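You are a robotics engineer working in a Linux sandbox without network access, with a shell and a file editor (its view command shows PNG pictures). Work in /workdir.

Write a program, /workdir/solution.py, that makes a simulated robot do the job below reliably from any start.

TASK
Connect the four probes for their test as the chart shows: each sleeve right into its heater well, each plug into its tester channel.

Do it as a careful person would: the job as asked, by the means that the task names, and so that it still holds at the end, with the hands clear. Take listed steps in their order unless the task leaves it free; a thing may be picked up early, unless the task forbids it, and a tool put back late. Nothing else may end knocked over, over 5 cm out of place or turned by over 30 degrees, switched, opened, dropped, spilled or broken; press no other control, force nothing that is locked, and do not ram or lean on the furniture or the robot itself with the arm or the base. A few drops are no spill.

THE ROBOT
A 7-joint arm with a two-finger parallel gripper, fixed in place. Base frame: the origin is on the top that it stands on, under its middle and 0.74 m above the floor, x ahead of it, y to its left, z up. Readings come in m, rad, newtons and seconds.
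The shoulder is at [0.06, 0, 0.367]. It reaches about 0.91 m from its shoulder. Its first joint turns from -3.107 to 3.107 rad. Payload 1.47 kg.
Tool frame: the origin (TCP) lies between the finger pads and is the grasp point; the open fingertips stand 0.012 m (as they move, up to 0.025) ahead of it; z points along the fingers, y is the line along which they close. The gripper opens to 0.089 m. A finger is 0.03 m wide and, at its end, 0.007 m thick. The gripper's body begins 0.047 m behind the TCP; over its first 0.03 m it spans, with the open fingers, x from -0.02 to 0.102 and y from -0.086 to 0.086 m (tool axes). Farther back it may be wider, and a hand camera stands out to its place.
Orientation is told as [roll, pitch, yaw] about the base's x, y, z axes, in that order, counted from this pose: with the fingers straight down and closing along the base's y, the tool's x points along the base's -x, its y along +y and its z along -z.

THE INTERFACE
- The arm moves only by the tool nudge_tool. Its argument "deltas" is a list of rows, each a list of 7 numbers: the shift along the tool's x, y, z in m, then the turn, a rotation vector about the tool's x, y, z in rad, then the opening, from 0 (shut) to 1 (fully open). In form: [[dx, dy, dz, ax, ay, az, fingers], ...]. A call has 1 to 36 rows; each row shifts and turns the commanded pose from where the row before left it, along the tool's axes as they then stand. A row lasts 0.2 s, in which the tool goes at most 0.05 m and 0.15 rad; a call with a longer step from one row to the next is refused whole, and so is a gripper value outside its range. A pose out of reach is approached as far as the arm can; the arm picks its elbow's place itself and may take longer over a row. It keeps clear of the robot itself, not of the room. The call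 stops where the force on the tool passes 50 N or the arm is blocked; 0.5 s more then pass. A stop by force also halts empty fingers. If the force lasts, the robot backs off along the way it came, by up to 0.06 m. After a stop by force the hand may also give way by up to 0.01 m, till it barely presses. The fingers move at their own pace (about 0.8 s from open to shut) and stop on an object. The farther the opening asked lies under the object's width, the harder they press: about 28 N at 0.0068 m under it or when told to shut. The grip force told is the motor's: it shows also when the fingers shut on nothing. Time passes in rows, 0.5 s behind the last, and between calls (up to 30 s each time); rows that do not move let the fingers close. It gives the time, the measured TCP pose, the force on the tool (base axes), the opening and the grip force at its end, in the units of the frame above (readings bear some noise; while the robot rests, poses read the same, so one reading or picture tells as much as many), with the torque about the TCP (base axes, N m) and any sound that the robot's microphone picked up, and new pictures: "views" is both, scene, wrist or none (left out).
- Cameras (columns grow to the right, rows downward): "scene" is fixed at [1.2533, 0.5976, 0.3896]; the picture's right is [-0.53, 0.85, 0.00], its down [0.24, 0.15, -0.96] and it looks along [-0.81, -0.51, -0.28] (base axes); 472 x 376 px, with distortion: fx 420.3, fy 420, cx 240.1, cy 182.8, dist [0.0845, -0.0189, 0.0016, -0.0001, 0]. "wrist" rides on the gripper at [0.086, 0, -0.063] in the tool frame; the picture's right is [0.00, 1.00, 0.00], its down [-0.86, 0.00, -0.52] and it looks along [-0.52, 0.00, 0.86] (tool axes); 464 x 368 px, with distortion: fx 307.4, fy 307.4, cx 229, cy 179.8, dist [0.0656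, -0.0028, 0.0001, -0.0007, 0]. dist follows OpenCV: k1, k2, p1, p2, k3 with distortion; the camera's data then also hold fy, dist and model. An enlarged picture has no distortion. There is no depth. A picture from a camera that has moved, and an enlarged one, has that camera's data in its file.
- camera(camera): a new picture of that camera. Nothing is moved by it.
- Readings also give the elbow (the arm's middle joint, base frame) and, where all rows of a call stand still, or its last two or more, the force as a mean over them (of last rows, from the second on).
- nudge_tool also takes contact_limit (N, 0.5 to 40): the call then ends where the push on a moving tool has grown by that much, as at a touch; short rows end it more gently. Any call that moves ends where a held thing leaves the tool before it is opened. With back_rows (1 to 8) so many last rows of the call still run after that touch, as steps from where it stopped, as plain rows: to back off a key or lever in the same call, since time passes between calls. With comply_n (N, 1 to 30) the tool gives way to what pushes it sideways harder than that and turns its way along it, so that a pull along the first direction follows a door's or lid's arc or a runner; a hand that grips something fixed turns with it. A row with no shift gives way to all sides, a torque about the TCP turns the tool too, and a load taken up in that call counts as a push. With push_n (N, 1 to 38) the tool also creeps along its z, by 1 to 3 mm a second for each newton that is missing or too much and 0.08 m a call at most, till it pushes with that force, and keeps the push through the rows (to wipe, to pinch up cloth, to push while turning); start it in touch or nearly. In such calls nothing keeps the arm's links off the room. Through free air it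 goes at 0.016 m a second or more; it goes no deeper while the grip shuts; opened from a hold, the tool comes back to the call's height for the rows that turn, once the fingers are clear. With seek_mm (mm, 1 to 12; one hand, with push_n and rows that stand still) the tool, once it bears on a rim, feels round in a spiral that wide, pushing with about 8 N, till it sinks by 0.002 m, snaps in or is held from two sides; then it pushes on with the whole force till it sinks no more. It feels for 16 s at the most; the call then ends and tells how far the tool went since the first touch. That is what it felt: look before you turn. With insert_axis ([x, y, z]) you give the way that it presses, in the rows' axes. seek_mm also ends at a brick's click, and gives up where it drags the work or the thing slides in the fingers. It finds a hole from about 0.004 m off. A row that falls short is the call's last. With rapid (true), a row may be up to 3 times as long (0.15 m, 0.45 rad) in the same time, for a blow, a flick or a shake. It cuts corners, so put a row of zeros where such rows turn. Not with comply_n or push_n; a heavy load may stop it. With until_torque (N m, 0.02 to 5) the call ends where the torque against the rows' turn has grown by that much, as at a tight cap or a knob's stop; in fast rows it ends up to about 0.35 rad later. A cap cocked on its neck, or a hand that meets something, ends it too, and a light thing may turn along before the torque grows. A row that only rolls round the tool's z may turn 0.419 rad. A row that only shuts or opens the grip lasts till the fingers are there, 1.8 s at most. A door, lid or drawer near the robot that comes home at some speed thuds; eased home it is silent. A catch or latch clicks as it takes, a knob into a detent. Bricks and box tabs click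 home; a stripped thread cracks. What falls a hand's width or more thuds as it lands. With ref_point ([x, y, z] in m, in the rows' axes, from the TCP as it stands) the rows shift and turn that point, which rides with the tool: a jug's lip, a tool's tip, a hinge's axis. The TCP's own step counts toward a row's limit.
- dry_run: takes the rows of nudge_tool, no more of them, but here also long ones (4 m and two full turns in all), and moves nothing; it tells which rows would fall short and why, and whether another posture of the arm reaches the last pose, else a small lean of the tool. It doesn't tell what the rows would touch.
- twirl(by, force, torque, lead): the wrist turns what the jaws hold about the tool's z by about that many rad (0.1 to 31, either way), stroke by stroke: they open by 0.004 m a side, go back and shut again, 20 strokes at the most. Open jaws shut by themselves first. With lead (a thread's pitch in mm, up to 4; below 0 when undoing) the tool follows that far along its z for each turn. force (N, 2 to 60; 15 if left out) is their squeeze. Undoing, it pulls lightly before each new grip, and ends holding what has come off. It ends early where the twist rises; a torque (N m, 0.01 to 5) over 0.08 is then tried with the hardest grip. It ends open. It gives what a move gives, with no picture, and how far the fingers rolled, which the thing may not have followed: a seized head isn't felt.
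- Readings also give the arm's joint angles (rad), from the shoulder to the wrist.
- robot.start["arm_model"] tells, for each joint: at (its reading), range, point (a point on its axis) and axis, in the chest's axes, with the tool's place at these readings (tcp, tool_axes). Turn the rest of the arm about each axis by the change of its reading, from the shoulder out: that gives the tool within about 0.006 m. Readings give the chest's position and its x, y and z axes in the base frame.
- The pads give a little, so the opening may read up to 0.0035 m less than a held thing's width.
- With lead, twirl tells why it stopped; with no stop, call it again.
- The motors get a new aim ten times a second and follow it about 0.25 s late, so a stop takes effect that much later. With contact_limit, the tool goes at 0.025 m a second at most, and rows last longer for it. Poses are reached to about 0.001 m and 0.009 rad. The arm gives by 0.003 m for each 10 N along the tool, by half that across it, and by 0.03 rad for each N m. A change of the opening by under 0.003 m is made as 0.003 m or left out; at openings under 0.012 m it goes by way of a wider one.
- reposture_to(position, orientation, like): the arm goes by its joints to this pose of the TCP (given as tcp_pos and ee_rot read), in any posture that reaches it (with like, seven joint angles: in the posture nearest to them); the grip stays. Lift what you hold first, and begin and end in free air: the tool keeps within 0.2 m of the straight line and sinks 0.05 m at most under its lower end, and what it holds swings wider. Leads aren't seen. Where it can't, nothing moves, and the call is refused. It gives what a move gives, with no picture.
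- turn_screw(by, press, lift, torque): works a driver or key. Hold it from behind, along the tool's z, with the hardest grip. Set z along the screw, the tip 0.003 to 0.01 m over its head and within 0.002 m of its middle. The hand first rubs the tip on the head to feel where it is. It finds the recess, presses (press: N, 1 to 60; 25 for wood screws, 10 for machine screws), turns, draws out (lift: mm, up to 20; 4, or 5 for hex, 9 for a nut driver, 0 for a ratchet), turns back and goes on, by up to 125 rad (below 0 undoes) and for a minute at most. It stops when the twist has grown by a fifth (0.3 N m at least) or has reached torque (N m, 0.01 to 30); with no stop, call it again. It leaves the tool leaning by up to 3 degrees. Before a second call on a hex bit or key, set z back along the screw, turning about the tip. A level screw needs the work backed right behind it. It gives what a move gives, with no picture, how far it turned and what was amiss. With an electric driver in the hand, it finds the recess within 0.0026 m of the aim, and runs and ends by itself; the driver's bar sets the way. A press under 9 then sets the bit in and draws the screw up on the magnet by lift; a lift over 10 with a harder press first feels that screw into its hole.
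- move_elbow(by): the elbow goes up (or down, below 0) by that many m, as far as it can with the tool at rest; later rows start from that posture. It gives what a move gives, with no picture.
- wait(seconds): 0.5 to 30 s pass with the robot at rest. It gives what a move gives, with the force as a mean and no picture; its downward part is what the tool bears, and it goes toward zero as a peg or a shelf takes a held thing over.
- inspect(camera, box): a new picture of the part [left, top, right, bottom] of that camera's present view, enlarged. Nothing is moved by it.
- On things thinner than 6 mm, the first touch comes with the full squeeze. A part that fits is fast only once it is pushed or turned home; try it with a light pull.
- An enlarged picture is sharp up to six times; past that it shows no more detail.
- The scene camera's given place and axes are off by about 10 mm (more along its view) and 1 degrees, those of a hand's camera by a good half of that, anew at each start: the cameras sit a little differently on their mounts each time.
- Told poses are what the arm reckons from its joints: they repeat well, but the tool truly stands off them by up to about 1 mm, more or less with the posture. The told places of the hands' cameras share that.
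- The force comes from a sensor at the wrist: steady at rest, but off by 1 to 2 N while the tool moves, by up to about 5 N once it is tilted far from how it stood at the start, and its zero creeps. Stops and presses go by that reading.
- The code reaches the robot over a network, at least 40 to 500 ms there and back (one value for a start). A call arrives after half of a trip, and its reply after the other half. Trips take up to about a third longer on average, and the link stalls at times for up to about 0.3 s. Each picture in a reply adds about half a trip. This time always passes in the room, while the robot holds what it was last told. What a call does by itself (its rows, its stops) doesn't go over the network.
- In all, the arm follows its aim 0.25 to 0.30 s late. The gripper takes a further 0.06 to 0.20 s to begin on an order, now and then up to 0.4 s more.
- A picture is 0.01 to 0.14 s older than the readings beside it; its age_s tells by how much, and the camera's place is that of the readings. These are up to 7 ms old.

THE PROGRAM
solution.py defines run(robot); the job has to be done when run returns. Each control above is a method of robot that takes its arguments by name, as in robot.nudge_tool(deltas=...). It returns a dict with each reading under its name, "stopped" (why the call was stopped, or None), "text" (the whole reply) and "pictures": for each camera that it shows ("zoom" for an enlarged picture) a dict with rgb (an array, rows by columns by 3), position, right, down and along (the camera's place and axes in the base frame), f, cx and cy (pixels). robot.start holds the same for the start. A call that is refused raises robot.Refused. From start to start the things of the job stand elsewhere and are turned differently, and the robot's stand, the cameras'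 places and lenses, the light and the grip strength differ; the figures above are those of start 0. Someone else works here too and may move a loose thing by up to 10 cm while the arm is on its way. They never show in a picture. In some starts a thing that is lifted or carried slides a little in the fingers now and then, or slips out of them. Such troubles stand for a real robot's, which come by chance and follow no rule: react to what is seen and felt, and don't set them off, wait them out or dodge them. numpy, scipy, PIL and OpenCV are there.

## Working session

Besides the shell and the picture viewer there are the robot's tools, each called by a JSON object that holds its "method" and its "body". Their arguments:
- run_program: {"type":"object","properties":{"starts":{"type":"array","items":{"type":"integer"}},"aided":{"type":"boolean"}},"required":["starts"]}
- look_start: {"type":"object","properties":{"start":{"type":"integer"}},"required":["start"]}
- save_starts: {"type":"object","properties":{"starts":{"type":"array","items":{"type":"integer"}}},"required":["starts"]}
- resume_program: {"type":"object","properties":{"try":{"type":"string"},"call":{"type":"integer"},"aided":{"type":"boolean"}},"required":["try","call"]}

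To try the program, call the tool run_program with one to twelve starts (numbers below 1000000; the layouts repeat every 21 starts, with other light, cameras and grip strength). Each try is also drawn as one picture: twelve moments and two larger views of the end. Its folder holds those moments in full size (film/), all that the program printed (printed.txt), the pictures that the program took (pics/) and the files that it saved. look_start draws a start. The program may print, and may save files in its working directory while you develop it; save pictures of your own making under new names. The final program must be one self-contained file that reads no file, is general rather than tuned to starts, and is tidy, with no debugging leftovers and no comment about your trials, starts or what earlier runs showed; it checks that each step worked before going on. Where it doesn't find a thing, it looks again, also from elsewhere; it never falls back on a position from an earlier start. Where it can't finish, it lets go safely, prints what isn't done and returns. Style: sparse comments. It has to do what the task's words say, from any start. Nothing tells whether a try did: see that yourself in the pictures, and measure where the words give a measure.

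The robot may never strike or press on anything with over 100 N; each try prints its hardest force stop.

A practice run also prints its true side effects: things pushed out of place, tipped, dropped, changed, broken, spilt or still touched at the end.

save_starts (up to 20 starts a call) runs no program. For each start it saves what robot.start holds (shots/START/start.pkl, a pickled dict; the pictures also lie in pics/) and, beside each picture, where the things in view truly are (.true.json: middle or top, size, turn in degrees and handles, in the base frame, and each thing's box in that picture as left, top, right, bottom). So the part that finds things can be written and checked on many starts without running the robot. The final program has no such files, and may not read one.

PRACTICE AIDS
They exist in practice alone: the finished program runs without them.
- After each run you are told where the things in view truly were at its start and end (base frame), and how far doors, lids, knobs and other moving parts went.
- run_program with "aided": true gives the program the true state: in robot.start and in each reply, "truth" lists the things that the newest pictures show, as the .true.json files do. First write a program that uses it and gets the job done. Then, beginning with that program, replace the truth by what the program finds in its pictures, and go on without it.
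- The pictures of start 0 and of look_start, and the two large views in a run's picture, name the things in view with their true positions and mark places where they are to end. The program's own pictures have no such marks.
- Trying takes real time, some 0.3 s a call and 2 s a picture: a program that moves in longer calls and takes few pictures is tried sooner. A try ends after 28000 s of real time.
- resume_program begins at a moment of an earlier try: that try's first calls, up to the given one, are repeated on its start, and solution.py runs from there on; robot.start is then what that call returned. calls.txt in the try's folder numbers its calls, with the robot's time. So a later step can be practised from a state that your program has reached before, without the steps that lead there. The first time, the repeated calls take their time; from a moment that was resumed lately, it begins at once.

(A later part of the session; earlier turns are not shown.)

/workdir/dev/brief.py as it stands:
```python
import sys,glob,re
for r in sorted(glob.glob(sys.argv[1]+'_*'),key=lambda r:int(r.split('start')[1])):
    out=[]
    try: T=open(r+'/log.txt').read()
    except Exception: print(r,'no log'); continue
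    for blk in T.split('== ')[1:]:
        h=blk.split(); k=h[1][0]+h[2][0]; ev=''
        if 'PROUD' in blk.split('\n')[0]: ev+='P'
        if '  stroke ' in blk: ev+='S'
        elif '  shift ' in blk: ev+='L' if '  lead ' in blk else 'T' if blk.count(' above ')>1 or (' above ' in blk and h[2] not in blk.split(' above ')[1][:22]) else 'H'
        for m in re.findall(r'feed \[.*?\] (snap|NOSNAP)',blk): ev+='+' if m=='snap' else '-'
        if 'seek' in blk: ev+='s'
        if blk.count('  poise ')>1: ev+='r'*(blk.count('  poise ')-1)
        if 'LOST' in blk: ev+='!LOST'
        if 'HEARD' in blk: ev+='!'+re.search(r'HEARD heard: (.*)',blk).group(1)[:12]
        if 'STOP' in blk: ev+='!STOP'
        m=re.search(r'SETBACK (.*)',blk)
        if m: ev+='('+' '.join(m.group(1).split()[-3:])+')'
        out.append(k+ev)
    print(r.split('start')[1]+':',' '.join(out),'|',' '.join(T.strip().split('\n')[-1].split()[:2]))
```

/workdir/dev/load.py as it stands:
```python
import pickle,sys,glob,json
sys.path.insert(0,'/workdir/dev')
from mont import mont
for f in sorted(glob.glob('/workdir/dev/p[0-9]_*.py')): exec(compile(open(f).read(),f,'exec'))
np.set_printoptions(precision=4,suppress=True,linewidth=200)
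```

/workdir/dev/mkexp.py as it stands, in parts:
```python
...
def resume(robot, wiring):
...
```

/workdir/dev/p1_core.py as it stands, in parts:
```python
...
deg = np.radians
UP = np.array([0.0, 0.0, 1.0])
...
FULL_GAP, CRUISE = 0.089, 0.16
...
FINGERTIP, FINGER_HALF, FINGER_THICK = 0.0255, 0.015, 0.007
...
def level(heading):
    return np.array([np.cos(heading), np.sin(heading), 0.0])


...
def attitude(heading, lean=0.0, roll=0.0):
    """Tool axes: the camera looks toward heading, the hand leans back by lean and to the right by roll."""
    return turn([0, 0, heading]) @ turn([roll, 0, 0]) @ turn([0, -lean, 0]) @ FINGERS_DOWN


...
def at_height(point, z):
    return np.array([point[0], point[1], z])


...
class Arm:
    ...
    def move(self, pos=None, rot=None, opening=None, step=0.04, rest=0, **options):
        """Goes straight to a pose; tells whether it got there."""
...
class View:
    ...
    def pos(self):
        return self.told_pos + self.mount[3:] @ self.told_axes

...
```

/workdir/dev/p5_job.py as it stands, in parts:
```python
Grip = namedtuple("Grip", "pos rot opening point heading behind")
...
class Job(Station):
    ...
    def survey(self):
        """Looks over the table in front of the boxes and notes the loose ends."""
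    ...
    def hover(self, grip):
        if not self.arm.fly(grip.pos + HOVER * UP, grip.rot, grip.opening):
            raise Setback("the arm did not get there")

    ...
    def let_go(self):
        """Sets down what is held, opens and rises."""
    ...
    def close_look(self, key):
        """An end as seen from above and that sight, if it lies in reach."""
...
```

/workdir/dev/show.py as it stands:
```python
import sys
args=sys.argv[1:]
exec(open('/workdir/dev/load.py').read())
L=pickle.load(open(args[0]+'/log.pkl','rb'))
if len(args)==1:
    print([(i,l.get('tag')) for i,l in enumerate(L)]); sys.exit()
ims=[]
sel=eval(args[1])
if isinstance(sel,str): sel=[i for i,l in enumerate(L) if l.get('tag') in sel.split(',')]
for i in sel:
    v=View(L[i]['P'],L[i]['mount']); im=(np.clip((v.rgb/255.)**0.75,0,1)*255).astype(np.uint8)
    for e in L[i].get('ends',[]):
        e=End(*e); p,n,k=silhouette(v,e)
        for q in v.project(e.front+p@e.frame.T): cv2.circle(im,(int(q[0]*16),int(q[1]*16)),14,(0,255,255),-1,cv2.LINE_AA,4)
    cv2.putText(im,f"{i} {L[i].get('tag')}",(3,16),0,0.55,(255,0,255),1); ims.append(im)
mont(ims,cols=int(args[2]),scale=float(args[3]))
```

{"method": "run_program", "body": {"starts": [210,211,212,213,214,215,216,217,218,219,220,221]}}

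```text
start 210: the program ran to its end; ended at 1098 s after 775 calls; force stops 1, the hardest at 51 N; side effects: none; picture: runs/029_start210/film.png
truly, at the start (base frame, m): red probe lead middle [0.436, 0.138, 0.003]; red probe sleeve middle [0.655, 0.08, 0.007], turned 163.0 degrees; red jack plug middle [0.227, 0.193, 0.007], turned 141.0 degrees; blue probe lead middle [0.434, 0.207, 0.003]; blue probe sleeve middle [0.659, 0.183, 0.007], turned -6.0 degrees; blue jack plug middle [0.218, 0.23, 0.007], turned 179.0 degrees; green probe lead middle [0.576, 0.043, 0.003]; green probe sleeve middle [0.8, 0.012, 0.007], turned -2.0 degrees; green jack plug middle [0.361, 0.073, 0.007], turned 163.0 degrees; yellow probe lead middle [0.643, 0.079, 0.003]; yellow probe sleeve middle [0.862, 0.127, 0.007], turned 10.0 degrees; yellow jack plug middle [0.43, 0.039, 0.007], turned -171.0 degrees
truly, at the end (base frame, m): red probe lead middle [0.53, 0.098, 0.026]; red probe sleeve middle [0.68, 0.004, 0.045], turned 102.0 degrees; red jack plug middle [0.38, 0.013, 0.045], turned 78.0 degrees; blue probe lead middle [0.553, 0.124, 0.022]; blue probe sleeve middle [0.64, 0.005, 0.045], turned 52.0 degrees; blue jack plug middle [0.46, 0.013, 0.045], turned 91.0 degrees; green probe lead middle [0.462, 0.101, 0.028]; green probe sleeve middle [0.6, 0.004, 0.045], turned 160.0 degrees; green jack plug middle [0.34, 0.013, 0.045], turned 83.0 degrees; yellow probe lead middle [0.511, 0.11, 0.03]; yellow probe sleeve middle [0.56, 0.004, 0.045], turned 155.0 degrees; yellow jack plug middle [0.42, 0.013, 0.045], turned 117.0 degrees; test chart middle [0.579, -0.251, 0.173], turned 174.0 degrees
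All four probes are connected as the chart shows.

start 211: the program ran to its end; ended at 890 s after 551 calls; force stops 0; side effects: none; picture: runs/029_start211/film.png
truly, at the start (base frame, m): red probe lead middle [0.438, 0.286, 0.003]; red probe sleeve middle [0.664, 0.264, 0.007], turned 6.0 degrees; red jack plug middle [0.223, 0.308, 0.007], turned 148.0 degrees; blue probe lead middle [0.544, 0.354, 0.003]; blue probe sleeve middle [0.77, 0.349, 0.007], turned -1.0 degrees; blue jack plug middle [0.327, 0.359, 0.007], turned -176.0 degrees; green probe lead middle [0.509, 0.161, 0.003]; green probe sleeve middle [0.734, 0.14, 0.007], turned -2.0 degrees; green jack plug middle [0.293, 0.182, 0.007], turned 172.0 degrees; yellow probe lead middle [0.638, 0.227, 0.003]; yellow probe sleeve middle [0.858, 0.177, 0.007], turned -20.0 degrees; yellow jack plug middle [0.426, 0.274, 0.007], turned 173.0 degrees; test chart middle [0.487, -0.161, 0.173], turned -179.0 degrees
truly, at the end (base frame, m): red probe lead middle [0.581, 0.199, 0.031]; red probe sleeve middle [0.73, 0.104, 0.045], turned 69.0 degrees; red jack plug middle [0.43, 0.113, 0.045], turned 55.0 degrees; blue probe lead middle [0.603, 0.224, 0.023]; blue probe sleeve middle [0.69, 0.105, 0.045], turned 61.0 degrees; blue jack plug middle [0.51, 0.113, 0.045], turned 44.0 degrees; green probe lead middle [0.521, 0.208, 0.021]; green probe sleeve middle [0.65, 0.104, 0.045], turned 130.0 degrees; green jack plug middle [0.39, 0.113, 0.045], turned 88.0 degrees; yellow probe lead middle [0.538, 0.224, 0.02]; yellow probe sleeve middle [0.61, 0.104, 0.045], turned 33.0 degrees; yellow jack plug middle [0.47, 0.113, 0.045], turned 99.0 degrees; test chart middle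 [0.487, -0.161, 0.173], turned -179.0 degrees
All four probes are connected as the chart shows.

start 212: the program ran to its end; ended at 737 s after 418 calls; force stops 0; side effects: none; picture: runs/029_start212/film.png
truly, at the start (base frame, m): red probe lead middle [0.386, 0.229, 0.003]; red probe sleeve middle [0.609, 0.195, 0.007], turned 4.0 degrees; red jack plug middle [0.172, 0.268, 0.007], turned 142.0 degrees; blue probe lead middle [0.409, 0.319, 0.003]; blue probe sleeve middle [0.635, 0.325, 0.007], turned 2.0 degrees; blue jack plug middle [0.192, 0.314, 0.007], turned -173.0 degrees; green probe lead middle [0.461, 0.181, 0.003]; green probe sleeve middle [0.687, 0.177, 0.007], turned 13.0 degrees; green jack plug middle [0.244, 0.186, 0.007], turned 177.0 degrees; yellow probe lead middle [0.616, 0.24, 0.003]; yellow probe sleeve middle [0.841, 0.235, 0.007], turned -8.0 degrees; yellow jack plug middle [0.399, 0.243, 0.007], turned -174.0 degrees; test chart middle [0.429, -0.185, 0.173], turned -178.0 degrees
truly, at the end (base frame, m): red probe lead middle [0.531, 0.148, 0.028]; red probe sleeve middle [0.68, 0.054, 0.045], turned 80.0 degrees; red jack plug middle [0.38, 0.063, 0.045], turned 76.0 degrees; blue probe lead middle [0.554, 0.174, 0.023]; blue probe sleeve middle [0.64, 0.055, 0.045], turned 87.0 degrees; blue jack plug middle [0.46, 0.063, 0.045], turned 98.0 degrees; green probe lead middle [0.471, 0.158, 0.021]; green probe sleeve middle [0.6, 0.054, 0.045], turned 32.0 degrees; green jack plug middle [0.34, 0.063, 0.045], turned 66.0 degrees; yellow probe lead middle [0.489, 0.175, 0.022]; yellow probe sleeve middle [0.56, 0.054, 0.045], turned 65.0 degrees; yellow jack plug middle [0.42, 0.063,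 0.045], turned 100.0 degrees; test chart middle [0.429, -0.185, 0.173], turned -178.0 degrees
truly, parts that move: flat sample box right front ear turns from 90 (shut) to 0 (open) degrees: -0 at the start, -0 to -0 on the way, -0 at the end; flat sample box right side turns from 90 (shut) to 0 (open) degrees: 0 at the start, 0 to 0 on the way, 0 at the end; flat sample box right back ear turns from 90 (shut) to 0 (open) degrees: 0 at the start, 0 to 0 on the way, 0 at the end
All four probes are connected as the chart shows.

start 213: the program ran to its end; ended at 762 s after 468 calls; force stops 0; side effects: none; picture: runs/029_start213/film.png
truly, at the start (base frame, m): red probe lead middle [0.622, 0.204, 0.003]; red probe sleeve middle [0.848, 0.219, 0.007], turned 14.0 degrees; red jack plug middle [0.406, 0.185, 0.007], turned 155.0 degrees; blue probe lead middle [0.484, 0.252, 0.003]; blue probe sleeve middle [0.708, 0.287, 0.007], turned 9.0 degrees; blue jack plug middle [0.27, 0.218, 0.007], turned -166.0 degrees; green probe lead middle [0.612, 0.107, 0.003]; green probe sleeve middle [0.838, 0.111, 0.007], turned 4.0 degrees; green jack plug middle [0.395, 0.103, 0.007], turned 178.0 degrees; yellow probe lead middle [0.476, 0.211, 0.003]; yellow probe sleeve middle [0.698, 0.246, 0.007], turned 0.0 degrees; yellow jack plug middle [0.265, 0.166, 0.007], turned -162.0 degrees
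truly, at the end (base frame, m): red probe lead middle [0.576, 0.149, 0.031]; red probe sleeve middle [0.73, 0.054, 0.045], turned 102.0 degrees; red jack plug middle [0.43, 0.063, 0.045], turned 64.0 degrees; blue probe lead middle [0.607, 0.172, 0.022]; blue probe sleeve middle [0.69, 0.054, 0.045], turned 100.0 degrees; blue jack plug middle [0.51, 0.063, 0.045], turned 155.0 degrees; green probe lead middle [0.521, 0.158, 0.021]; green probe sleeve middle [0.65, 0.054, 0.045], turned 47.0 degrees; green jack plug middle [0.39, 0.063, 0.045], turned 89.0 degrees; yellow probe lead middle [0.531, 0.162, 0.03]; yellow probe sleeve middle [0.61, 0.054, 0.045], turned 27.0 degrees; yellow jack plug middle [0.47, 0.063, 0.045], turned 44.0 degrees; test chart middle [0.512, -0.195, 0.173], turned 174.0 degrees
All four probes are connected as the chart shows.

start 214: the program ran to its end; ended at 2580 s after 1514 calls; force stops 0; side effects: none; picture: runs/029_start214/film.png
truly, at the start (base frame, m): red probe lead middle [0.542, 0.177, 0.004]; red probe sleeve middle [0.758, 0.215, 0.007], turned -15.0 degrees; red jack plug middle [0.345, 0.096, 0.007], turned -101.0 degrees; blue probe lead middle [0.431, 0.212, 0.003]; blue probe sleeve middle [0.656, 0.233, 0.007], turned 5.0 degrees; blue jack plug middle [0.215, 0.193, 0.007], turned -171.0 degrees; green probe lead middle [0.436, 0.122, 0.004]; green probe sleeve middle [0.661, 0.118, 0.007], turned -45.0 degrees; green jack plug middle [0.22, 0.135, 0.007], turned -129.0 degrees; yellow probe lead middle [0.608, 0.165, 0.003]; yellow probe sleeve middle [0.832, 0.15, 0.007], turned -11.0 degrees; yellow jack plug middle [0.392, 0.181, 0.007], turned 179.0 degrees
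truly, at the end (base frame, m): red probe lead middle [0.579, 0.142, 0.025]; red probe sleeve middle [0.73, 0.054, 0.045], turned 0.0 degrees; red jack plug middle [0.43, 0.063, 0.045], turned -157.0 degrees; blue probe lead middle [0.613, 0.169, 0.022]; blue probe sleeve middle [0.69, 0.054, 0.045], turned 144.0 degrees; blue jack plug middle [0.51, 0.063, 0.045], turned 128.0 degrees; green probe lead middle [0.506, 0.152, 0.026]; green probe sleeve middle [0.65, 0.055, 0.045], turned 106.0 degrees; green jack plug middle [0.39, 0.064, 0.045], turned 25.0 degrees; yellow probe lead middle [0.56, 0.163, 0.021]; yellow probe sleeve middle [0.61, 0.054, 0.045], turned 87.0 degrees; yellow jack plug middle [0.47, 0.063, 0.045], turned 144.0 degrees; test chart middle [0.491, -0.212, 0.173], turned 177.0 degrees
All four probes are connected as the chart shows.

start 215: the program ran to its end; ended at 2349 s after 1541 calls; force stops 0; side effects: none; picture: runs/029_start215/film.png
truly, at the start (base frame, m): red probe lead middle [0.515, 0.057, 0.004]; red probe sleeve middle [0.734, 0.098, 0.007], turned 44.0 degrees; red jack plug middle [0.335, -0.052, 0.007], turned 179.0 degrees; blue probe lead middle [0.454, 0.191, 0.003]; blue probe sleeve middle [0.676, 0.152, 0.006], turned -17.0 degrees; blue jack plug middle [0.238, 0.206, 0.007], turned -124.0 degrees; green probe lead middle [0.436, 0.024, 0.003]; green probe sleeve middle [0.66, 0.037, 0.007], turned 6.0 degrees; green jack plug middle [0.219, 0.015, 0.007], turned 178.0 degrees; yellow probe lead middle [0.56, 0.169, 0.003]; yellow probe sleeve middle [0.783, 0.202, 0.007], turned 1.0 degrees; yellow jack plug middle [0.346, 0.132, 0.007], turned -174.0 degrees; test chart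 middle [0.628, -0.309, 0.173], turned 180.0 degrees
truly, at the end (base frame, m): red probe lead middle [0.581, 0.048, 0.028]; red probe sleeve middle [0.73, -0.045, 0.045], turned 129.0 degrees; red jack plug middle [0.43, -0.037, 0.045], turned 33.0 degrees; blue probe lead middle [0.604, 0.073, 0.022]; blue probe sleeve middle [0.69, -0.046, 0.045], turned 105.0 degrees; blue jack plug middle [0.51, -0.037, 0.045], turned -5.0 degrees; green probe lead middle [0.521, 0.058, 0.021]; green probe sleeve middle [0.65, -0.046, 0.045], turned 31.0 degrees; green jack plug middle [0.39, -0.037, 0.045], turned 98.0 degrees; yellow probe lead middle [0.505, 0.141, 0.014]; yellow probe sleeve middle [0.677, 0.189, 0.006], turned -17.0 degrees; yellow jack plug middle [0.47, -0.037, 0.045], turned 77.0 degrees
Not done (too many steps went wrong). Not connected: yellow sleeve.

start 216: the program ran to its end; ended at 673 s after 442 calls; force stops 0; side effects: none; picture: runs/029_start216/film.png
truly, at the start (base frame, m): red probe lead middle [0.435, 0.191, 0.003]; red probe sleeve middle [0.659, 0.216, 0.006], turned 14.0 degrees; red jack plug middle [0.219, 0.176, 0.007], turned 167.0 degrees; blue probe lead middle [0.388, 0.312, 0.003]; blue probe sleeve middle [0.614, 0.294, 0.007], turned -4.0 degrees; blue jack plug middle [0.172, 0.329, 0.007], turned -179.0 degrees; green probe lead middle [0.559, 0.187, 0.004]; green probe sleeve middle [0.782, 0.207, 0.007], turned 49.0 degrees; green jack plug middle [0.344, 0.165, 0.007], turned 88.0 degrees; yellow probe lead middle [0.581, 0.134, 0.003]; yellow probe sleeve middle [0.806, 0.153, 0.007], turned -2.0 degrees; yellow jack plug middle [0.365, 0.113, 0.007], turned -169.0 degrees
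truly, at the end (base frame, m): red probe lead middle [0.528, 0.147, 0.026]; red probe sleeve middle [0.68, 0.055, 0.045], turned 129.0 degrees; red jack plug middle [0.38, 0.063, 0.045], turned 90.0 degrees; blue probe lead middle [0.553, 0.174, 0.023]; blue probe sleeve middle [0.64, 0.054, 0.045], turned 77.0 degrees; blue jack plug middle [0.46, 0.063, 0.045], turned 75.0 degrees; green probe lead middle [0.476, 0.151, 0.024]; green probe sleeve middle [0.6, 0.054, 0.045], turned 32.0 degrees; green jack plug middle [0.34, 0.063, 0.045], turned 92.0 degrees; yellow probe lead middle [0.489, 0.175, 0.021]; yellow probe sleeve middle [0.56, 0.054, 0.045], turned 143.0 degrees; yellow jack plug middle [0.42, 0.063, 0.045], turned 74.0 degrees; test chart middle [0.575, -0.191, 0.173], turned -179.0 degrees
All four probes are connected as the chart shows.

start 217: the program ran to its end; ended at 842 s after 457 calls; force stops 0; side effects: none; picture: runs/029_start217/film.png
truly, at the start (base frame, m): red probe lead middle [0.548, 0.128, 0.003]; red probe sleeve middle [0.772, 0.096, 0.007], turned 4.0 degrees; red jack plug middle [0.333, 0.16, 0.007], turned 146.0 degrees; blue probe lead middle [0.349, 0.266, 0.003]; blue probe sleeve middle [0.574, 0.289, 0.007], turned 6.0 degrees; blue jack plug middle [0.133, 0.243, 0.007], turned -169.0 degrees; green probe lead middle [0.367, 0.104, 0.003]; green probe sleeve middle [0.588, 0.057, 0.007], turned -9.0 degrees; green jack plug middle [0.155, 0.151, 0.007], turned 165.0 degrees; yellow probe lead middle [0.443, 0.2, 0.003]; yellow probe sleeve middle [0.668, 0.225, 0.007], turned 0.0 degrees; yellow jack plug middle [0.228, 0.174, 0.007], turned -168.0 degrees; test chart middle [0.464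, -0.257, 0.173], turned 175.0 degrees
truly, at the end (base frame, m): red probe lead middle [0.481, 0.098, 0.029]; red probe sleeve middle [0.63, 0.004, 0.045], turned 138.0 degrees; red jack plug middle [0.33, 0.013, 0.045], turned 74.0 degrees; blue probe lead middle [0.503, 0.124, 0.024]; blue probe sleeve middle [0.59, 0.004, 0.045], turned 132.0 degrees; blue jack plug middle [0.41, 0.013, 0.045], turned 67.0 degrees; green probe lead middle [0.42, 0.109, 0.02]; green probe sleeve middle [0.55, 0.005, 0.045], turned 9.0 degrees; green jack plug middle [0.29, 0.014, 0.045], turned 116.0 degrees; yellow probe lead middle [0.439, 0.125, 0.022]; yellow probe sleeve middle [0.51, 0.004, 0.045], turned 80.0 degrees; yellow jack plug middle [0.37, 0.013, 0.045], turned 97.0 degrees; test chart middle [0.464, -0.257, 0.173], turned 175.0 degrees
All four probes are connected as the chart shows.

start 218: the program ran to its end; ended at 725 s after 467 calls; force stops 0; side effects: none; picture: runs/029_start218/film.png
truly, at the start (base frame, m): red probe lead middle [0.481, 0.258, 0.004]; red probe sleeve middle [0.707, 0.252, 0.008], turned 74.0 degrees; red jack plug middle [0.265, 0.265, 0.007], turned 102.0 degrees; blue probe lead middle [0.456, 0.363, 0.003]; blue probe sleeve middle [0.682, 0.348, 0.007], turned -4.0 degrees; blue jack plug middle [0.24, 0.378, 0.007], turned -178.0 degrees; green probe lead middle [0.37, 0.157, 0.003]; green probe sleeve middle [0.588, 0.215, 0.007], turned 18.0 degrees; green jack plug middle [0.16, 0.102, 0.007], turned -168.0 degrees; yellow probe lead middle [0.571, 0.269, 0.003]; yellow probe sleeve middle [0.789, 0.211, 0.007], turned -26.0 degrees; yellow jack plug middle [0.36, 0.323, 0.007], turned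 170.0 degrees
truly, at the end (base frame, m): red probe lead middle [0.481, 0.198, 0.029]; red probe sleeve middle [0.63, 0.104, 0.045], turned 114.0 degrees; red jack plug middle [0.33, 0.113, 0.045], turned 93.0 degrees; blue probe lead middle [0.503, 0.224, 0.023]; blue probe sleeve middle [0.59, 0.104, 0.045], turned 90.0 degrees; blue jack plug middle [0.41, 0.113, 0.045], turned 101.0 degrees; green probe lead middle [0.421, 0.208, 0.021]; green probe sleeve middle [0.55, 0.104, 0.045], turned 105.0 degrees; green jack plug middle [0.29, 0.113, 0.045], turned 119.0 degrees; yellow probe lead middle [0.443, 0.223, 0.021]; yellow probe sleeve middle [0.51, 0.104, 0.045], turned 97.0 degrees; yellow jack plug middle [0.37, 0.113, 0.045], turned 76.0 degrees; test chart middle [0.449, -0.151, 0.173], turned -180.0 degrees
All four probes are connected as the chart shows.

start 219: the program ran to its end; ended at 824 s after 507 calls; force stops 1, the hardest at 50 N; side effects: none; picture: runs/029_start219/film.png
truly, at the start (base frame, m): red probe lead middle [0.432, 0.127, 0.003]; red probe sleeve middle [0.652, 0.179, 0.007], turned 27.0 degrees; red jack plug middle [0.221, 0.079, 0.007], turned 173.0 degrees; blue probe lead middle [0.44, 0.253, 0.003]; blue probe sleeve middle [0.664, 0.286, 0.007], turned 9.0 degrees; blue jack plug middle [0.226, 0.221, 0.007], turned -166.0 degrees; green probe lead middle [0.55, 0.085, 0.004]; green probe sleeve middle [0.773, 0.104, 0.007], turned 45.0 degrees; green jack plug middle [0.336, 0.065, 0.007], turned 95.0 degrees; yellow probe lead middle [0.51, 0.087, 0.003]; yellow probe sleeve middle [0.734, 0.062, 0.007], turned -5.0 degrees; yellow jack plug middle [0.296, 0.116, 0.007], turned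 174.0 degrees
truly, at the end (base frame, m): red probe lead middle [0.529, 0.093, 0.023]; red probe sleeve middle [0.68, 0.004, 0.045], turned 58.0 degrees; red jack plug middle [0.38, 0.013, 0.045], turned 172.0 degrees; blue probe lead middle [0.554, 0.123, 0.022]; blue probe sleeve middle [0.64, 0.004, 0.045], turned 140.0 degrees; blue jack plug middle [0.46, 0.013, 0.045], turned 75.0 degrees; green probe lead middle [0.487, 0.095, 0.022]; green probe sleeve middle [0.6, 0.004, 0.045], turned 167.0 degrees; green jack plug middle [0.34, 0.013, 0.045], turned 180.0 degrees; yellow probe lead middle [0.488, 0.098, 0.02]; yellow probe sleeve middle [0.56, 0.006, 0.045], turned 54.0 degrees; yellow jack plug middle [0.42, 0.013, 0.045], turned 180.0 degrees; test chart middle [0.55, -0.239, 0.173], turned -178.0 degrees
All four probes are connected as the chart shows.

start 220: the program ran to its end; ended at 654 s after 445 calls; force stops 0; side effects: none; picture: runs/029_start220/film.png
truly, at the start (base frame, m): red probe lead middle [0.458, 0.217, 0.003]; red probe sleeve middle [0.684, 0.215, 0.007], turned 14.0 degrees; red jack plug middle [0.241, 0.224, 0.007], turned 151.0 degrees; blue probe lead middle [0.48, 0.274, 0.003]; blue probe sleeve middle [0.706, 0.283, 0.007], turned 3.0 degrees; blue jack plug middle [0.263, 0.264, 0.007], turned -172.0 degrees; green probe lead middle [0.611, 0.116, 0.003]; green probe sleeve middle [0.835, 0.086, 0.007], turned -4.0 degrees; green jack plug middle [0.396, 0.146, 0.007], turned 169.0 degrees; yellow probe lead middle [0.572, 0.191, 0.003]; yellow probe sleeve middle [0.797, 0.205, 0.007], turned 12.0 degrees; yellow jack plug middle [0.354, 0.189, 0.007], turned 146.0 degrees;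 test chart middle [0.48, -0.187, 0.173], turned 177.0 degrees
truly, at the end (base frame, m): red probe lead middle [0.58, 0.149, 0.031]; red probe sleeve middle [0.73, 0.054, 0.045], turned 126.0 degrees; red jack plug middle [0.43, 0.063, 0.045], turned 76.0 degrees; blue probe lead middle [0.603, 0.174, 0.024]; blue probe sleeve middle [0.69, 0.054, 0.045], turned 98.0 degrees; blue jack plug middle [0.51, 0.063, 0.045], turned 72.0 degrees; green probe lead middle [0.521, 0.159, 0.021]; green probe sleeve middle [0.65, 0.055, 0.045], turned 65.0 degrees; green jack plug middle [0.39, 0.063, 0.045], turned 117.0 degrees; yellow probe lead middle [0.54, 0.175, 0.02]; yellow probe sleeve middle [0.61, 0.055, 0.045], turned 90.0 degrees; yellow jack plug middle [0.47, 0.063, 0.045], turned 76.0 degrees; test chart middle [0.48, -0.187, 0.173], turned 177.0 degrees
truly, parts that move: flat sample box right side turns from 90 (shut) to 0 (open) degrees: 0 at the start, 0 to 0 on the way, 0 at the end; flat sample box right front ear turns from 90 (shut) to 0 (open) degrees: -0 at the start, -0 to -0 on the way, -0 at the end
All four probes are connected as the chart shows.

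start 221: the program ran to its end; ended at 746 s after 514 calls; force stops 0; side effects: none; picture: runs/029_start221/film.png
truly, at the start (base frame, m): red probe lead middle [0.378, -0.021, 0.003]; red probe sleeve middle [0.604, -0.021, 0.007], turned 12.0 degrees; red jack plug middle [0.161, -0.019, 0.007], turned 154.0 degrees; blue probe lead middle [0.432, 0.226, 0.003]; blue probe sleeve middle [0.657, 0.211, 0.007], turned -3.0 degrees; blue jack plug middle [0.215, 0.24, 0.007], turned -178.0 degrees; green probe lead middle [0.434, 0.085, 0.003]; green probe sleeve middle [0.657, 0.059, 0.007], turned -4.0 degrees; green jack plug middle [0.222, 0.13, 0.007], turned 160.0 degrees; yellow probe lead middle [0.503, 0.122, 0.004]; yellow probe sleeve middle [0.725, 0.167, 0.007], turned 10.0 degrees; yellow jack plug middle [0.296, 0.06, 0.007], turned -158.0 degrees
truly, at the end (base frame, m): red probe lead middle [0.537, 0.043, 0.025]; red probe sleeve middle [0.68, -0.045, 0.045], turned 4.0 degrees; red jack plug middle [0.38, -0.037, 0.045], turned 138.0 degrees; blue probe lead middle [0.553, 0.074, 0.024]; blue probe sleeve middle [0.64, -0.046, 0.045], turned 127.0 degrees; blue jack plug middle [0.46, -0.037, 0.045], turned 75.0 degrees; green probe lead middle [0.472, 0.061, 0.029]; green probe sleeve middle [0.6, -0.046, 0.045], turned 159.0 degrees; green jack plug middle [0.34, -0.037, 0.045], turned 112.0 degrees; yellow probe lead middle [0.49, 0.075, 0.021]; yellow probe sleeve middle [0.56, -0.046, 0.045], turned 118.0 degrees; yellow jack plug middle [0.42, -0.037, 0.045], turned 159.0 degrees; test chart middle [0.545, -0.293, 0.173], turned 179.0 degrees
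truly, parts that move: flat sample box right front ear turns from 90 (shut) to 0 (open) degrees: -0 at the start, -0 to -0 on the way, -0 at the end
All four probes are connected as the chart shows.
```

```bash
cd /workdir; python3 dev/brief.py runs/029; grep -n -B3 -A2 "STOP" runs/029_start2{10,19}/log.txt | cut -c1-330
```

```text
210: gsH ypS gs+ gp+ ys+ ypL ypH(lead is caught) ypH(lead is caught) ypS!pop!STOP ypL ypH rs+ rpH rp+ gp+ ypS bs+ bp+ yp+ | END 1098.1
211: gsS gsH gs+ gp+ ysL ys+ ypH yp- ypP+ rs+ rp+ bsL bs+ bp+ | END 890.1
212: gs+ gp+ rs+ rp+ ysL ys+ yp+ bs+ bp+ | END 736.7
213: gpH gsL gs+ gp+ ys+ yp+ bs+ bp+ rsL rs+ rp+ | END 762.2
214: rpH gsH gs+ gpS gp+ rs+r rpS rp(can be gripped) ysL ypH(lead is caught) rpH rp----sr(lead is caught) rpL rp+ ys(close on it) ys(close on it) bsH bs+ bpH bpH bpL bpH bpL bp+r ysH ys(close on it) ysH ys(close on it) ysH ys(close on it) ysT ysL yp+ ysH ysS ysL ys(close on it) ysH ysS ys(where it was) ysL ysH ysS ysL ysL ysL ysL ysL ysL ysL ys+rr | END 2580.2
215: rpS rpS rpL rpH gs+ gp+ rs+ ys(where it was) ysL bs+ bp+ rp+ ys(where it was) ysT ys(where it was) ysL ys(where it was) ysT ys(where it was) yp+ ysL ysL ys(where it was) ysL ys(where it was) ysL ys(where it was) ysL ys(where it was) ysL ys(where it was) ysL ys(where it was) ysL ys(where it was) ysL ys(where it was) ysL ys(where it was) ysL ys(where it was) ysL ys(where it was) ysL ys(where it was) ysL ys(where it was) ysL ys(where it was) ysL ys(where it was) ysL ys(where it was) ysL ys(where it was) ysL ys(where it was) ysL ys(where it was) ysL ys(where it was) ysL ys(where it was) ysL ys(where it was) ysL ys(where it was) ysL ys(where it was) ysL | END 2349.3
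216: ypH ys+ yp+ gs+ gpH gp+ rs+ rp+ bs+ bp+ | END 672.7
217: gsH gs+ gpL(the fingers' way) gpL gp+ rs+ rp+ ys+ yp+ bs+ bp+ | END 841.5
218: gs+ gpH gp+ ysH ys+ ypH yp+ rs+ rp+ bs+ bp+ | END 724.6
219: ysH gpH rs+ rpS!STOP rpH rp+r gs+ gp+ ys+ yp+ bs+ bp+ | END 824.3
220: gsL gs+ gp+ ysH ys+ yp+ rs+ rp+ bs+ bp+ | END 653.9
221: rsS rsH rs+ rp+ ys+ yp+ gsH(lead is caught) gsH gs+ gp+ bs+ bp+ | END 746.2
runs/029_start210/log.txt-86-  stroke [-1.5 2.6 6.5] [-0.504  0.864 -0.   ] touch [0.5 -0.4 2.9]
runs/029_start210/log.txt-87- -1,3:0 -1,2:0 -0,1:0 -1,1:0 -0,-0:1 -1,-1:1 -1,-1:1 -1,-1:3 1,-1:3 3,-1:3 5,-1:3 7,-1:3 8,-1:5 11,-1:3 13,-1:3 15,-1:3 17,-1:3 19,-1:4 21,-1:4 23,-1:3 25,-1:4 26,-1:3 29,-1:3 31,-1:3 32,-1:3 35,-1:3 36,-1:6 39,-1:3 40,-1:3 42,-1:4 44,-1:4 46,-1:4 48,-1:5 49,-1:4 52,-1:2 53,-1:5 56,-1:4 58,-1:2 59,-1
runs/029_start210/log.txt-88-  HEARD heard: pop
runs/029_start210/log.txt:89:  STOP 381 stopped in row 1: the force on the tool passed its limit at 51 N (the readings are from after the stop); the commanded pose is now the measured one
runs/029_start210/log.txt-90- [57] [58]loose rp(198,194,166) yp(253,-8,-153) rs(639,105,-12) bp(211,226,174) bs(657,177,-13)
runs/029_start210/log.txt-91-== 549s yellow plug 3  call 388
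--
runs/029_start219/log.txt-33-== 228s red plug 0  call 142
runs/029_start219/log.txt-34- [29]  above ('red', 'plug') plug [306.8 98.3] -164 0.83 None False
runs/029_start219/log.txt-35-  stroke [-0.0 -8.0 6.5] [-0.0 -1.0 -0.0] touch [0.3 0.8 2.6]
runs/029_start219/log.txt:36: -1,3:-0 -1,2:-0 -1,2:-0 -1,1:-0 -1,-0:-0 -1,-0:-0 -1,-1:1 -1,-1:4 -0,-1:3 2,-1:4 4,-1:3 6,-1:3 8,-1:3 10,-1:3 12,-1:3 14,-1:4  STOP 165 stopped in row 2: the force on the tool passed its limit at 50 N (the readings are from after the stop); the commanded pose is now the measured one
runs/029_start219/log.txt-37-  stroked [0.4 -15.6 -1.2] [-0.5 0.3 1.5] stopped in row 2: the force on the tool passed its limit at 50 N (the readings are from after the stop); the commanded pose is now the measured one
runs/029_start219/log.txt-38- [30] [31]loose rp(308,78,-161) bp(219,214,-171) gp(321,165,165) gs(763,95,-3) bs(663,281,11) yp(296,113,169) ys(740,139,9)
```

```bash
cd /workdir; sed -n 58,112p runs/029_start210/log.txt | cut -c1-200; sed -n 87p runs/029_start210/log.txt | cut -c330-; python3 dev/show.py runs/029_start210 "[44,45,46,48,50,53,54,55,56,57,58,59]" 4 0.8
```

```text
  landing [0.475 0.165 0.   ] [-184.6 -15.0] room 0.01551496712631217 behind 0.25647921993615996
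  shift [0.594 0.155 0.024] -170.0 0.25647921993615996 0.0 0.0245
  down [0.5 -0.6 1.0] stopped in row 13: the force o [-0.2 -0.3  0.6]
  gap 0.0024
 [46] [47]loose rp(198,195,166) bp(211,226,174) bs(658,177,-13) yp(365,75,-149) rs(639,105,-13)
== 397s yellow plug 0  call 285
 [48]  above ('yellow', 'plug') plug [364.9 79.7] -150 0.78 (0.0317, 0.027, 0.02, 0.0, 0.0) False
  landing [0.31  0.104 0.   ] [-149.9 0.0] room 0.03332452183663136 behind 0.02
  shift [0.33  0.115 0.032] -150.0 0.02 0.0 0.0317
  down [0.657 0.188 0.372] None [ 0.2 -0.2 -0.2]
  gap 0.0132
  short [27.3 -15.5 -1.8] [1.4 -6.3 -2.3] stopped in row 5: the force on the tool changed by as much a
  SETBACK its lead is caught
 [49]  seat green plug [-0.62  -0.181  0.02 ] 0.68 1.0
 [50] [51]loose rp(198,194,166) bp(211,226,174) rs(639,105,-13) bs(658,177,-13) yp(351,70,-153)
== 439s yellow plug 1  call 309
 [52]  above ('yellow', 'plug') plug [349.4 80.3] -157 0.56 (0.0317, 0.027, 0.02, 0.0, 0.0) False
  landing [0.295 0.119 0.   ] [-171.6 -15.0] room 0.03031816906141944 behind 0.02
  landing [0.28  0.119 0.   ] [-176.6 0.0] room 0.03148345240725668 behind 0.02
  shift [0.3  0.12 0.03] 3.0 0.02 0.0 0.0303
  down [-0.621  0.879  0.7  ] None [ 0.4 -0.1  0.3]
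  gap 0.0132
  short [-3.4 -5.1 -22.3] [0.5 -5.3 -3.8] stopped in row 5: the force on the tool changed by as much a
  SETBACK its lead is caught
 [53]  seat green plug [-1.0 0.0 -0.0] 0.7 1.0
 [54] [55]loose rp(199,194,166) bp(211,226,174) rs(639,105,-13) bs(658,177,-13) yp(377,28,-123)
== 483s yellow plug 2  call 332
 [56]  above ('yellow', 'plug') plug [376.5 32.4] -121 0.78 (0.0308, 0.028, 0.02, 0.0, 0.17) False
  stroke [-1.5 2.6 6.5] [-0.504  0.864 -0.   ] touch [0.5 -0.4 2.9]
 -1,3:0 -1,2:0 -0,1:0 -1,1:0 -0,-0:1 -1,-1:1 -1,-1:1 -1,-1:3 1,-1:3 3,-1:3 5,-1:3 7,-1:3 8,-1:5 11,-1:3 13,-1:3 15,-1:3 17,-1:3 19,-1:4 21,-1:4 23,-1:3 25,-1:4 26,-1:3 29,-1:3 31,-1:3 32,-1:3 35,-1:3 
  HEARD heard: pop
  STOP 381 stopped in row 1: the force on the tool passed its limit at 51 N (the readings are from after the stop); the commanded pose is now the measured one
 [57] [58]loose rp(198,194,166) yp(253,-8,-153) rs(639,105,-12) bp(211,226,174) bs(657,177,-13)
== 549s yellow plug 3  call 388
 [59]  above ('yellow', 'plug') plug [252.7 -5.3] -153 0.67 None False
 [60]  lead [0.401 0.079 0.007] -153.0 0.169
  landing [0.37  0.104 0.   ] [-183.4 -30.0] room 0.04041788728524209 behind 0.1694992686968743
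  shift [0.49  0.097 0.024] -153.0 0.1694992686968743 0.0 0.0245
  down [0.2 -0.3 0.9] stopped in row 13: the force o [0.  0.  0.6]
  gap 0.0028
 [61] [62]loose rp(198,194,166) bp(211,226,174) rs(639,105,-13) bs(658,177,-12) yp(325,49,-145)
== 596s yellow plug 4  call 413
 [63]  above ('yellow', 'plug') plug [324.9 52.8] -145 0.77 (0.0281, 0.025, 0.031, 10.0, 0.0) False
  landing [0.37  0.104 0.   ] [-195.4 -60.0] room 0.04330623385087909 behind 0.031
  shift [0.402 0.095 0.028] -135.0 0.031 0.0 0.0281
  down [-0.359 -0.369 -0.328] None [ 0.1 -0.3  0.3]
  gap 0.0132
 [64] [65]loose rp(198,194,166) bp(211,226,174) rs(639,105,-13) bs(657,177,-13) yp(336,74,-152)
== 637s red sleeve 0  call 435
 [66]  above ('red', 'sleeve') sleeve [639.4 110.7] -10 0.81 (0.0281, 0.027, 0.02, 0.0, 0.0) True
 [67]  near [639.5 111.2 6.9] [-10.0 -1.1] 0.57 0.87
  down [0.0 -0.4 -0.9] None [-0.2 -0.3  0.1]
  gap 0.0132
 [68]  grip [-0.627 -0.364  0.   ] 0.0 0.6
  raw [0.1 1.1 0.1] -0.3 0.76 0.76
] [0.9 -5.1 4.9] None
```

View /tmp/m.png

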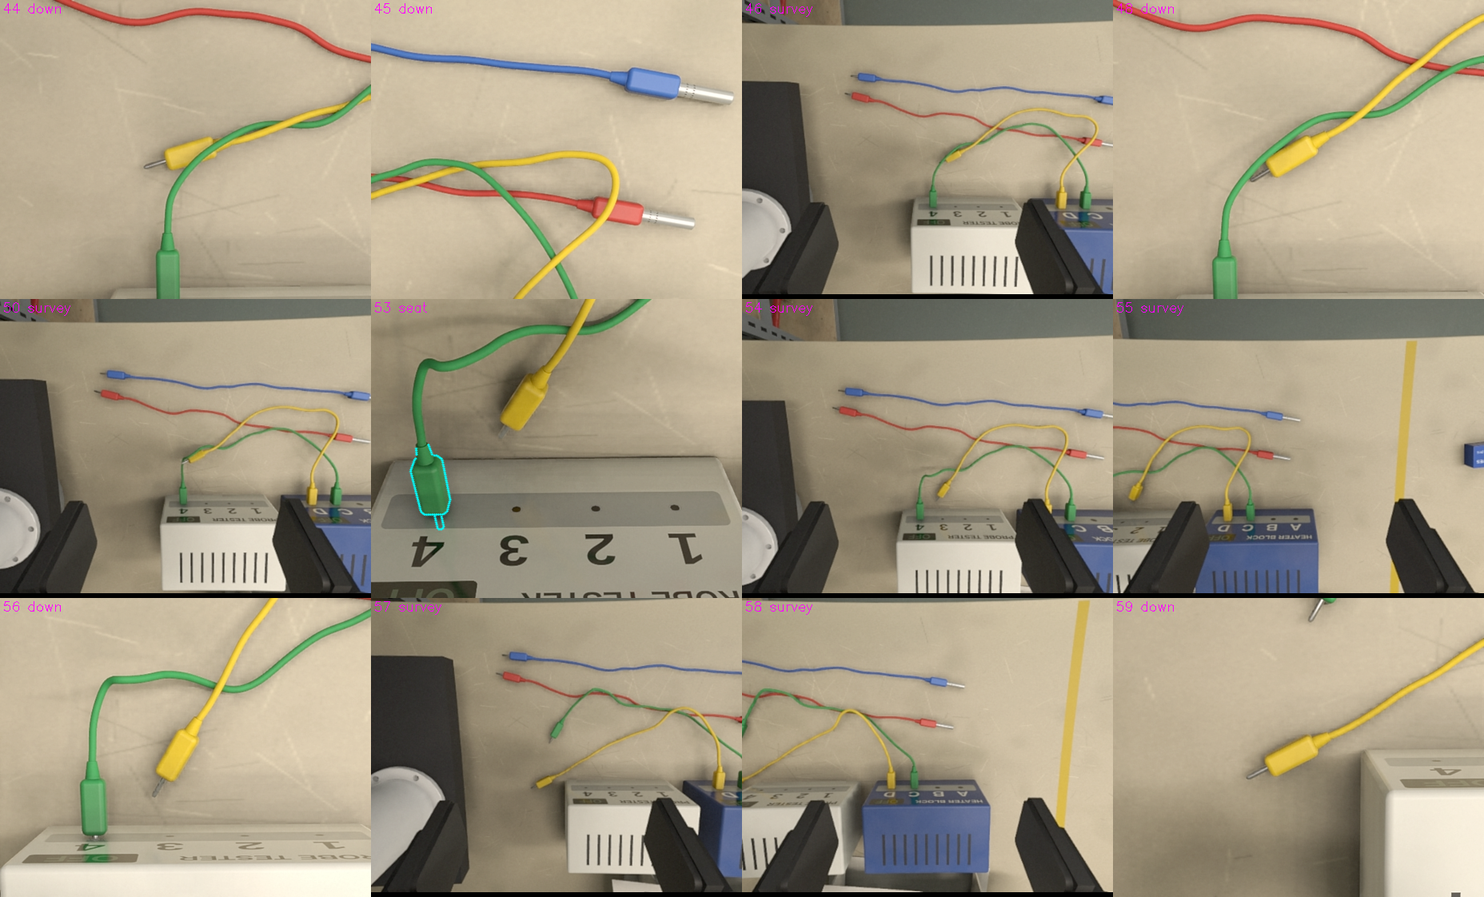

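```bash
cd /workdir; cat > dev/e3.py <<'EOF'
def run(robot):
    j = resume(robot, [0,1,2,3,2,0,3,1]); a = j.arm; JOB.append(j)
    p0 = a.pos.copy()
    a.move(a.aim + 0.01 * UP, rest=1); a.move(opening=0.005, rest=4); a.move(p0, contact_limit=3, step=0.002)
    print("start", a.pos * 1000, a.wrench[0], a.gap, a.reply["grip_force"])
    for i in range(6):
        a.move(np.r_[p0[0], p0[1] + (0.045 if i % 2 == 0 else 0.01), a.aim[2]], push_n=4, step=0.004)
        print(i, (a.pos - p0) * 1000, a.wrench[0], a.wrench[1], a.stopped and a.stopped[:70])
    a.move(a.aim + 0.03 * UP)
    robot.inspect(camera="wrist", box=[130, 200, 330, 360])
EOF
python3 dev/mkexp.py runs/022_start12 20 dev/e3.py
```

```text
(no output)
```

{"method": "resume_program", "body": {"try": "022_start12", "call": 73}}

```text
start 12: the program ran to its end; ended at 108 s after 12 calls; force stops 2, the hardest at 50 N; side effects: none; picture: runs/030_start12/film.png
truly, at the start (base frame, m): red probe lead middle [0.386, 0.198, 0.003]; red probe sleeve middle [0.612, 0.188, 0.007], turned 9.0 degrees; red jack plug middle [0.17, 0.205, 0.007], turned 145.0 degrees; blue probe lead middle [0.485, 0.429, 0.003]; blue probe sleeve middle [0.711, 0.432, 0.007], turned 1.0 degrees; blue jack plug middle [0.268, 0.427, 0.007], turned -174.0 degrees; green probe lead middle [0.603, 0.22, 0.003]; green probe sleeve middle [0.827, 0.255, 0.007], turned 22.0 degrees; green jack plug middle [0.389, 0.184, 0.007], turned -168.0 degrees; yellow probe lead middle [0.484, 0.353, 0.003]; yellow probe sleeve middle [0.709, 0.379, 0.007], turned 0.0 degrees; yellow jack plug middle [0.269, 0.327, 0.007], turned -168.0 degrees; test chart middle [0.463, -0.123, 0.173], turned -179.0 degrees
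truly, at the end (base frame, m): red probe lead middle [0.386, 0.202, 0.003]; red probe sleeve middle [0.612, 0.187, 0.007], turned 9.0 degrees; red jack plug middle [0.17, 0.205, 0.007], turned 122.0 degrees; blue probe lead middle [0.485, 0.429, 0.003]; blue probe sleeve middle [0.711, 0.432, 0.007], turned 1.0 degrees; blue jack plug middle [0.268, 0.427, 0.007], turned -174.0 degrees; green probe lead middle [0.603, 0.22, 0.003]; green probe sleeve middle [0.826, 0.255, 0.007], turned 13.0 degrees; green jack plug middle [0.392, 0.17, 0.007], turned -159.0 degrees; yellow probe lead middle [0.484, 0.353, 0.003]; yellow probe sleeve middle [0.709, 0.379, 0.007], turned 0.0 degrees; yellow jack plug middle [0.269, 0.327, 0.007], turned -168.0 degrees; test chart middle [0.463, -0.123, 0.173], turned -179.0 degrees
start [392.9 178.9  38.5] [-0.1  0.4  0.4] 0.004 0.1
0 [-0.1 19.9  0.1] [-0.1  0.4  0.5] [-0.07  0.01  0.  ] stopped in row 7: the force on the tool passed its limit at 50 N (the 
1 [ 2.  11.   0.2] [-0.8  0.2  1. ] [-0.02 -0.03  0.  ] stopped in row 3: the force on the tool passed its limit at 50 N (the 
2 [ 0.3 45.7 -1.6] [-1.7  0.6  5.9] [-0.17  0.15 -0.04] None
3 [ 1.5 23.7 -9.4] [-0.7 25.2 -1. ] [-0.99  0.01 -0.25] None
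4 [ 0.5 28.4 -9.1] [ 0.3 -2.4  5.9] [-0.07  0.08  0.  ] None
5 [-0.2 23.7 -9.3] [ 1.2 22.6 -3.1] [-0.97  0.08 -0.2 ] None
```

```bash
cd /workdir; cat > dev/e3.py <<'EOF'
def run(robot):
    j = resume(robot, [0,1,2,3,2,0,3,1]); a = j.arm; JOB.append(j); a.opening = FULL_GAP
    j.survey(); key = ("yellow", "plug")
    for lean, yaw, roll, push in ((4, 0, 0, 4), (15, 0, 0, 4), (4, 0, 10, 4), (4, 35, 0, 4), (0, 0, 0, 4), (4, 0, 0, 2), (15, 0, 10, 4), (4, 0, 0, 4)):
        end, sight = j.close_look(key); j.loose[key] = end, sight
        h = end.heading + np.pi / 2 + deg(yaw)
        rot = attitude(h, deg(lean), deg(roll)); way = -level(h)
        low = max((rot @ np.array([x, y, FINGERTIP]) for x in (-0.015, 0.015) for y in (-0.007, 0.007)), key=lambda v: -v[2])
        tip = at_height(end.middle, 0.013)
        pos = tip - FINGERTIP * rot[:, 2] if lean < 10 else tip - at_height((low + FINGERTIP * rot[:, 2]) / 2, low[2])
        j.hover(Grip(pos, rot, 0, *[None] * 3))
        a.move(pos + 0.01 * UP); a.move(pos - 0.004 * UP, contact_limit=3, step=0.002)
        p0 = a.pos.copy(); out = []
        for i in range(6):
            a.move(at_height(p0 + way * (0.03 if i % 2 == 0 else 0), a.aim[2]), push_n=push, step=0.004)
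            out.append("STOP" if a.stopped else "%.0f" % ((a.pos - p0)[2] * 1000))
            if i == 0: robot.inspect(camera="wrist", box=[130, 200, 330, 360])
        print(lean, yaw, roll, push, end.front * 1000, round((p0 - pos)[2] * 1000, 1), out)
        a.move(a.aim + 0.03 * UP); j.let_go()
EOF
python3 dev/mkexp.py runs/022_start12 20 dev/e3.py
```

```text
(no output)
```

{"method": "resume_program", "body": {"try": "022_start12", "call": 66}}

```text
start 12: the program ran to its end; ended at 312 s after 145 calls; force stops 0; side effects: none; picture: runs/031_start12/film.png
truly, at the start (base frame, m): red probe lead middle [0.386, 0.198, 0.003]; red probe sleeve middle [0.612, 0.188, 0.007], turned 9.0 degrees; red jack plug middle [0.17, 0.205, 0.007], turned 145.0 degrees; blue probe lead middle [0.485, 0.429, 0.003]; blue probe sleeve middle [0.711, 0.432, 0.007], turned 1.0 degrees; blue jack plug middle [0.268, 0.427, 0.007], turned -174.0 degrees; green probe lead middle [0.603, 0.22, 0.003]; green probe sleeve middle [0.827, 0.255, 0.007], turned 22.0 degrees; green jack plug middle [0.389, 0.184, 0.007], turned -168.0 degrees; yellow probe lead middle [0.484, 0.353, 0.003]; yellow probe sleeve middle [0.709, 0.379, 0.007], turned 0.0 degrees; yellow jack plug middle [0.269, 0.327, 0.007], turned -168.0 degrees; test chart middle [0.463, -0.123, 0.173], turned -179.0 degrees
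truly, at the end (base frame, m): red probe lead middle [0.386, 0.198, 0.003]; red probe sleeve middle [0.612, 0.188, 0.007], turned 9.0 degrees; red jack plug middle [0.17, 0.205, 0.007], turned 145.0 degrees; blue probe lead middle [0.485, 0.429, 0.003]; blue probe sleeve middle [0.711, 0.432, 0.007], turned 1.0 degrees; blue jack plug middle [0.268, 0.427, 0.007], turned -174.0 degrees; green probe lead middle [0.603, 0.22, 0.003]; green probe sleeve middle [0.827, 0.255, 0.007], turned 22.0 degrees; green jack plug middle [0.389, 0.184, 0.007], turned -168.0 degrees; yellow probe lead middle [0.484, 0.342, 0.003]; yellow probe sleeve middle [0.705, 0.378, 0.007], turned -1.0 degrees; yellow jack plug middle [0.286, 0.262, 0.007], turned -160.0 degrees; test chart middle [0.463, -0.123, 0.173], turned -179.0 degrees
4 0 0 4 [258.414 326.178   6.5  ] -1.2 ['-1', '-0', '-1', '-0', '0', '-0']
15 0 0 4 [259.444 322.659   6.5  ] -2.3 ['-6', '-3', '-11', '-12', '-12', '-12']
4 0 10 4 [265.153 292.823   6.5  ] -0.6 ['-1', '-0', '-1', '0', '-1', '-0']
4 35 0 4 [265.64  293.378   6.5  ] -0.9 ['-2', '-1', '-4', '-13', '-12', '-12']
0 0 0 4 [268.365 269.512   6.5  ] -1.7 ['1', '0', '1', '0', '0', '0']
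4 0 0 2 [270.855 266.813   6.5  ] -1.4 ['-1', '0', '-1', '1', '-0', '1']
15 0 10 4 [267.156 276.715   6.5  ] -2.6 ['-6', '-3', '-11', '-12', '-12', '-12']
4 0 0 4 [279.018 248.218   6.5  ] -1.2 ['-1', '1', '-1', '1', '-0', '1']
```

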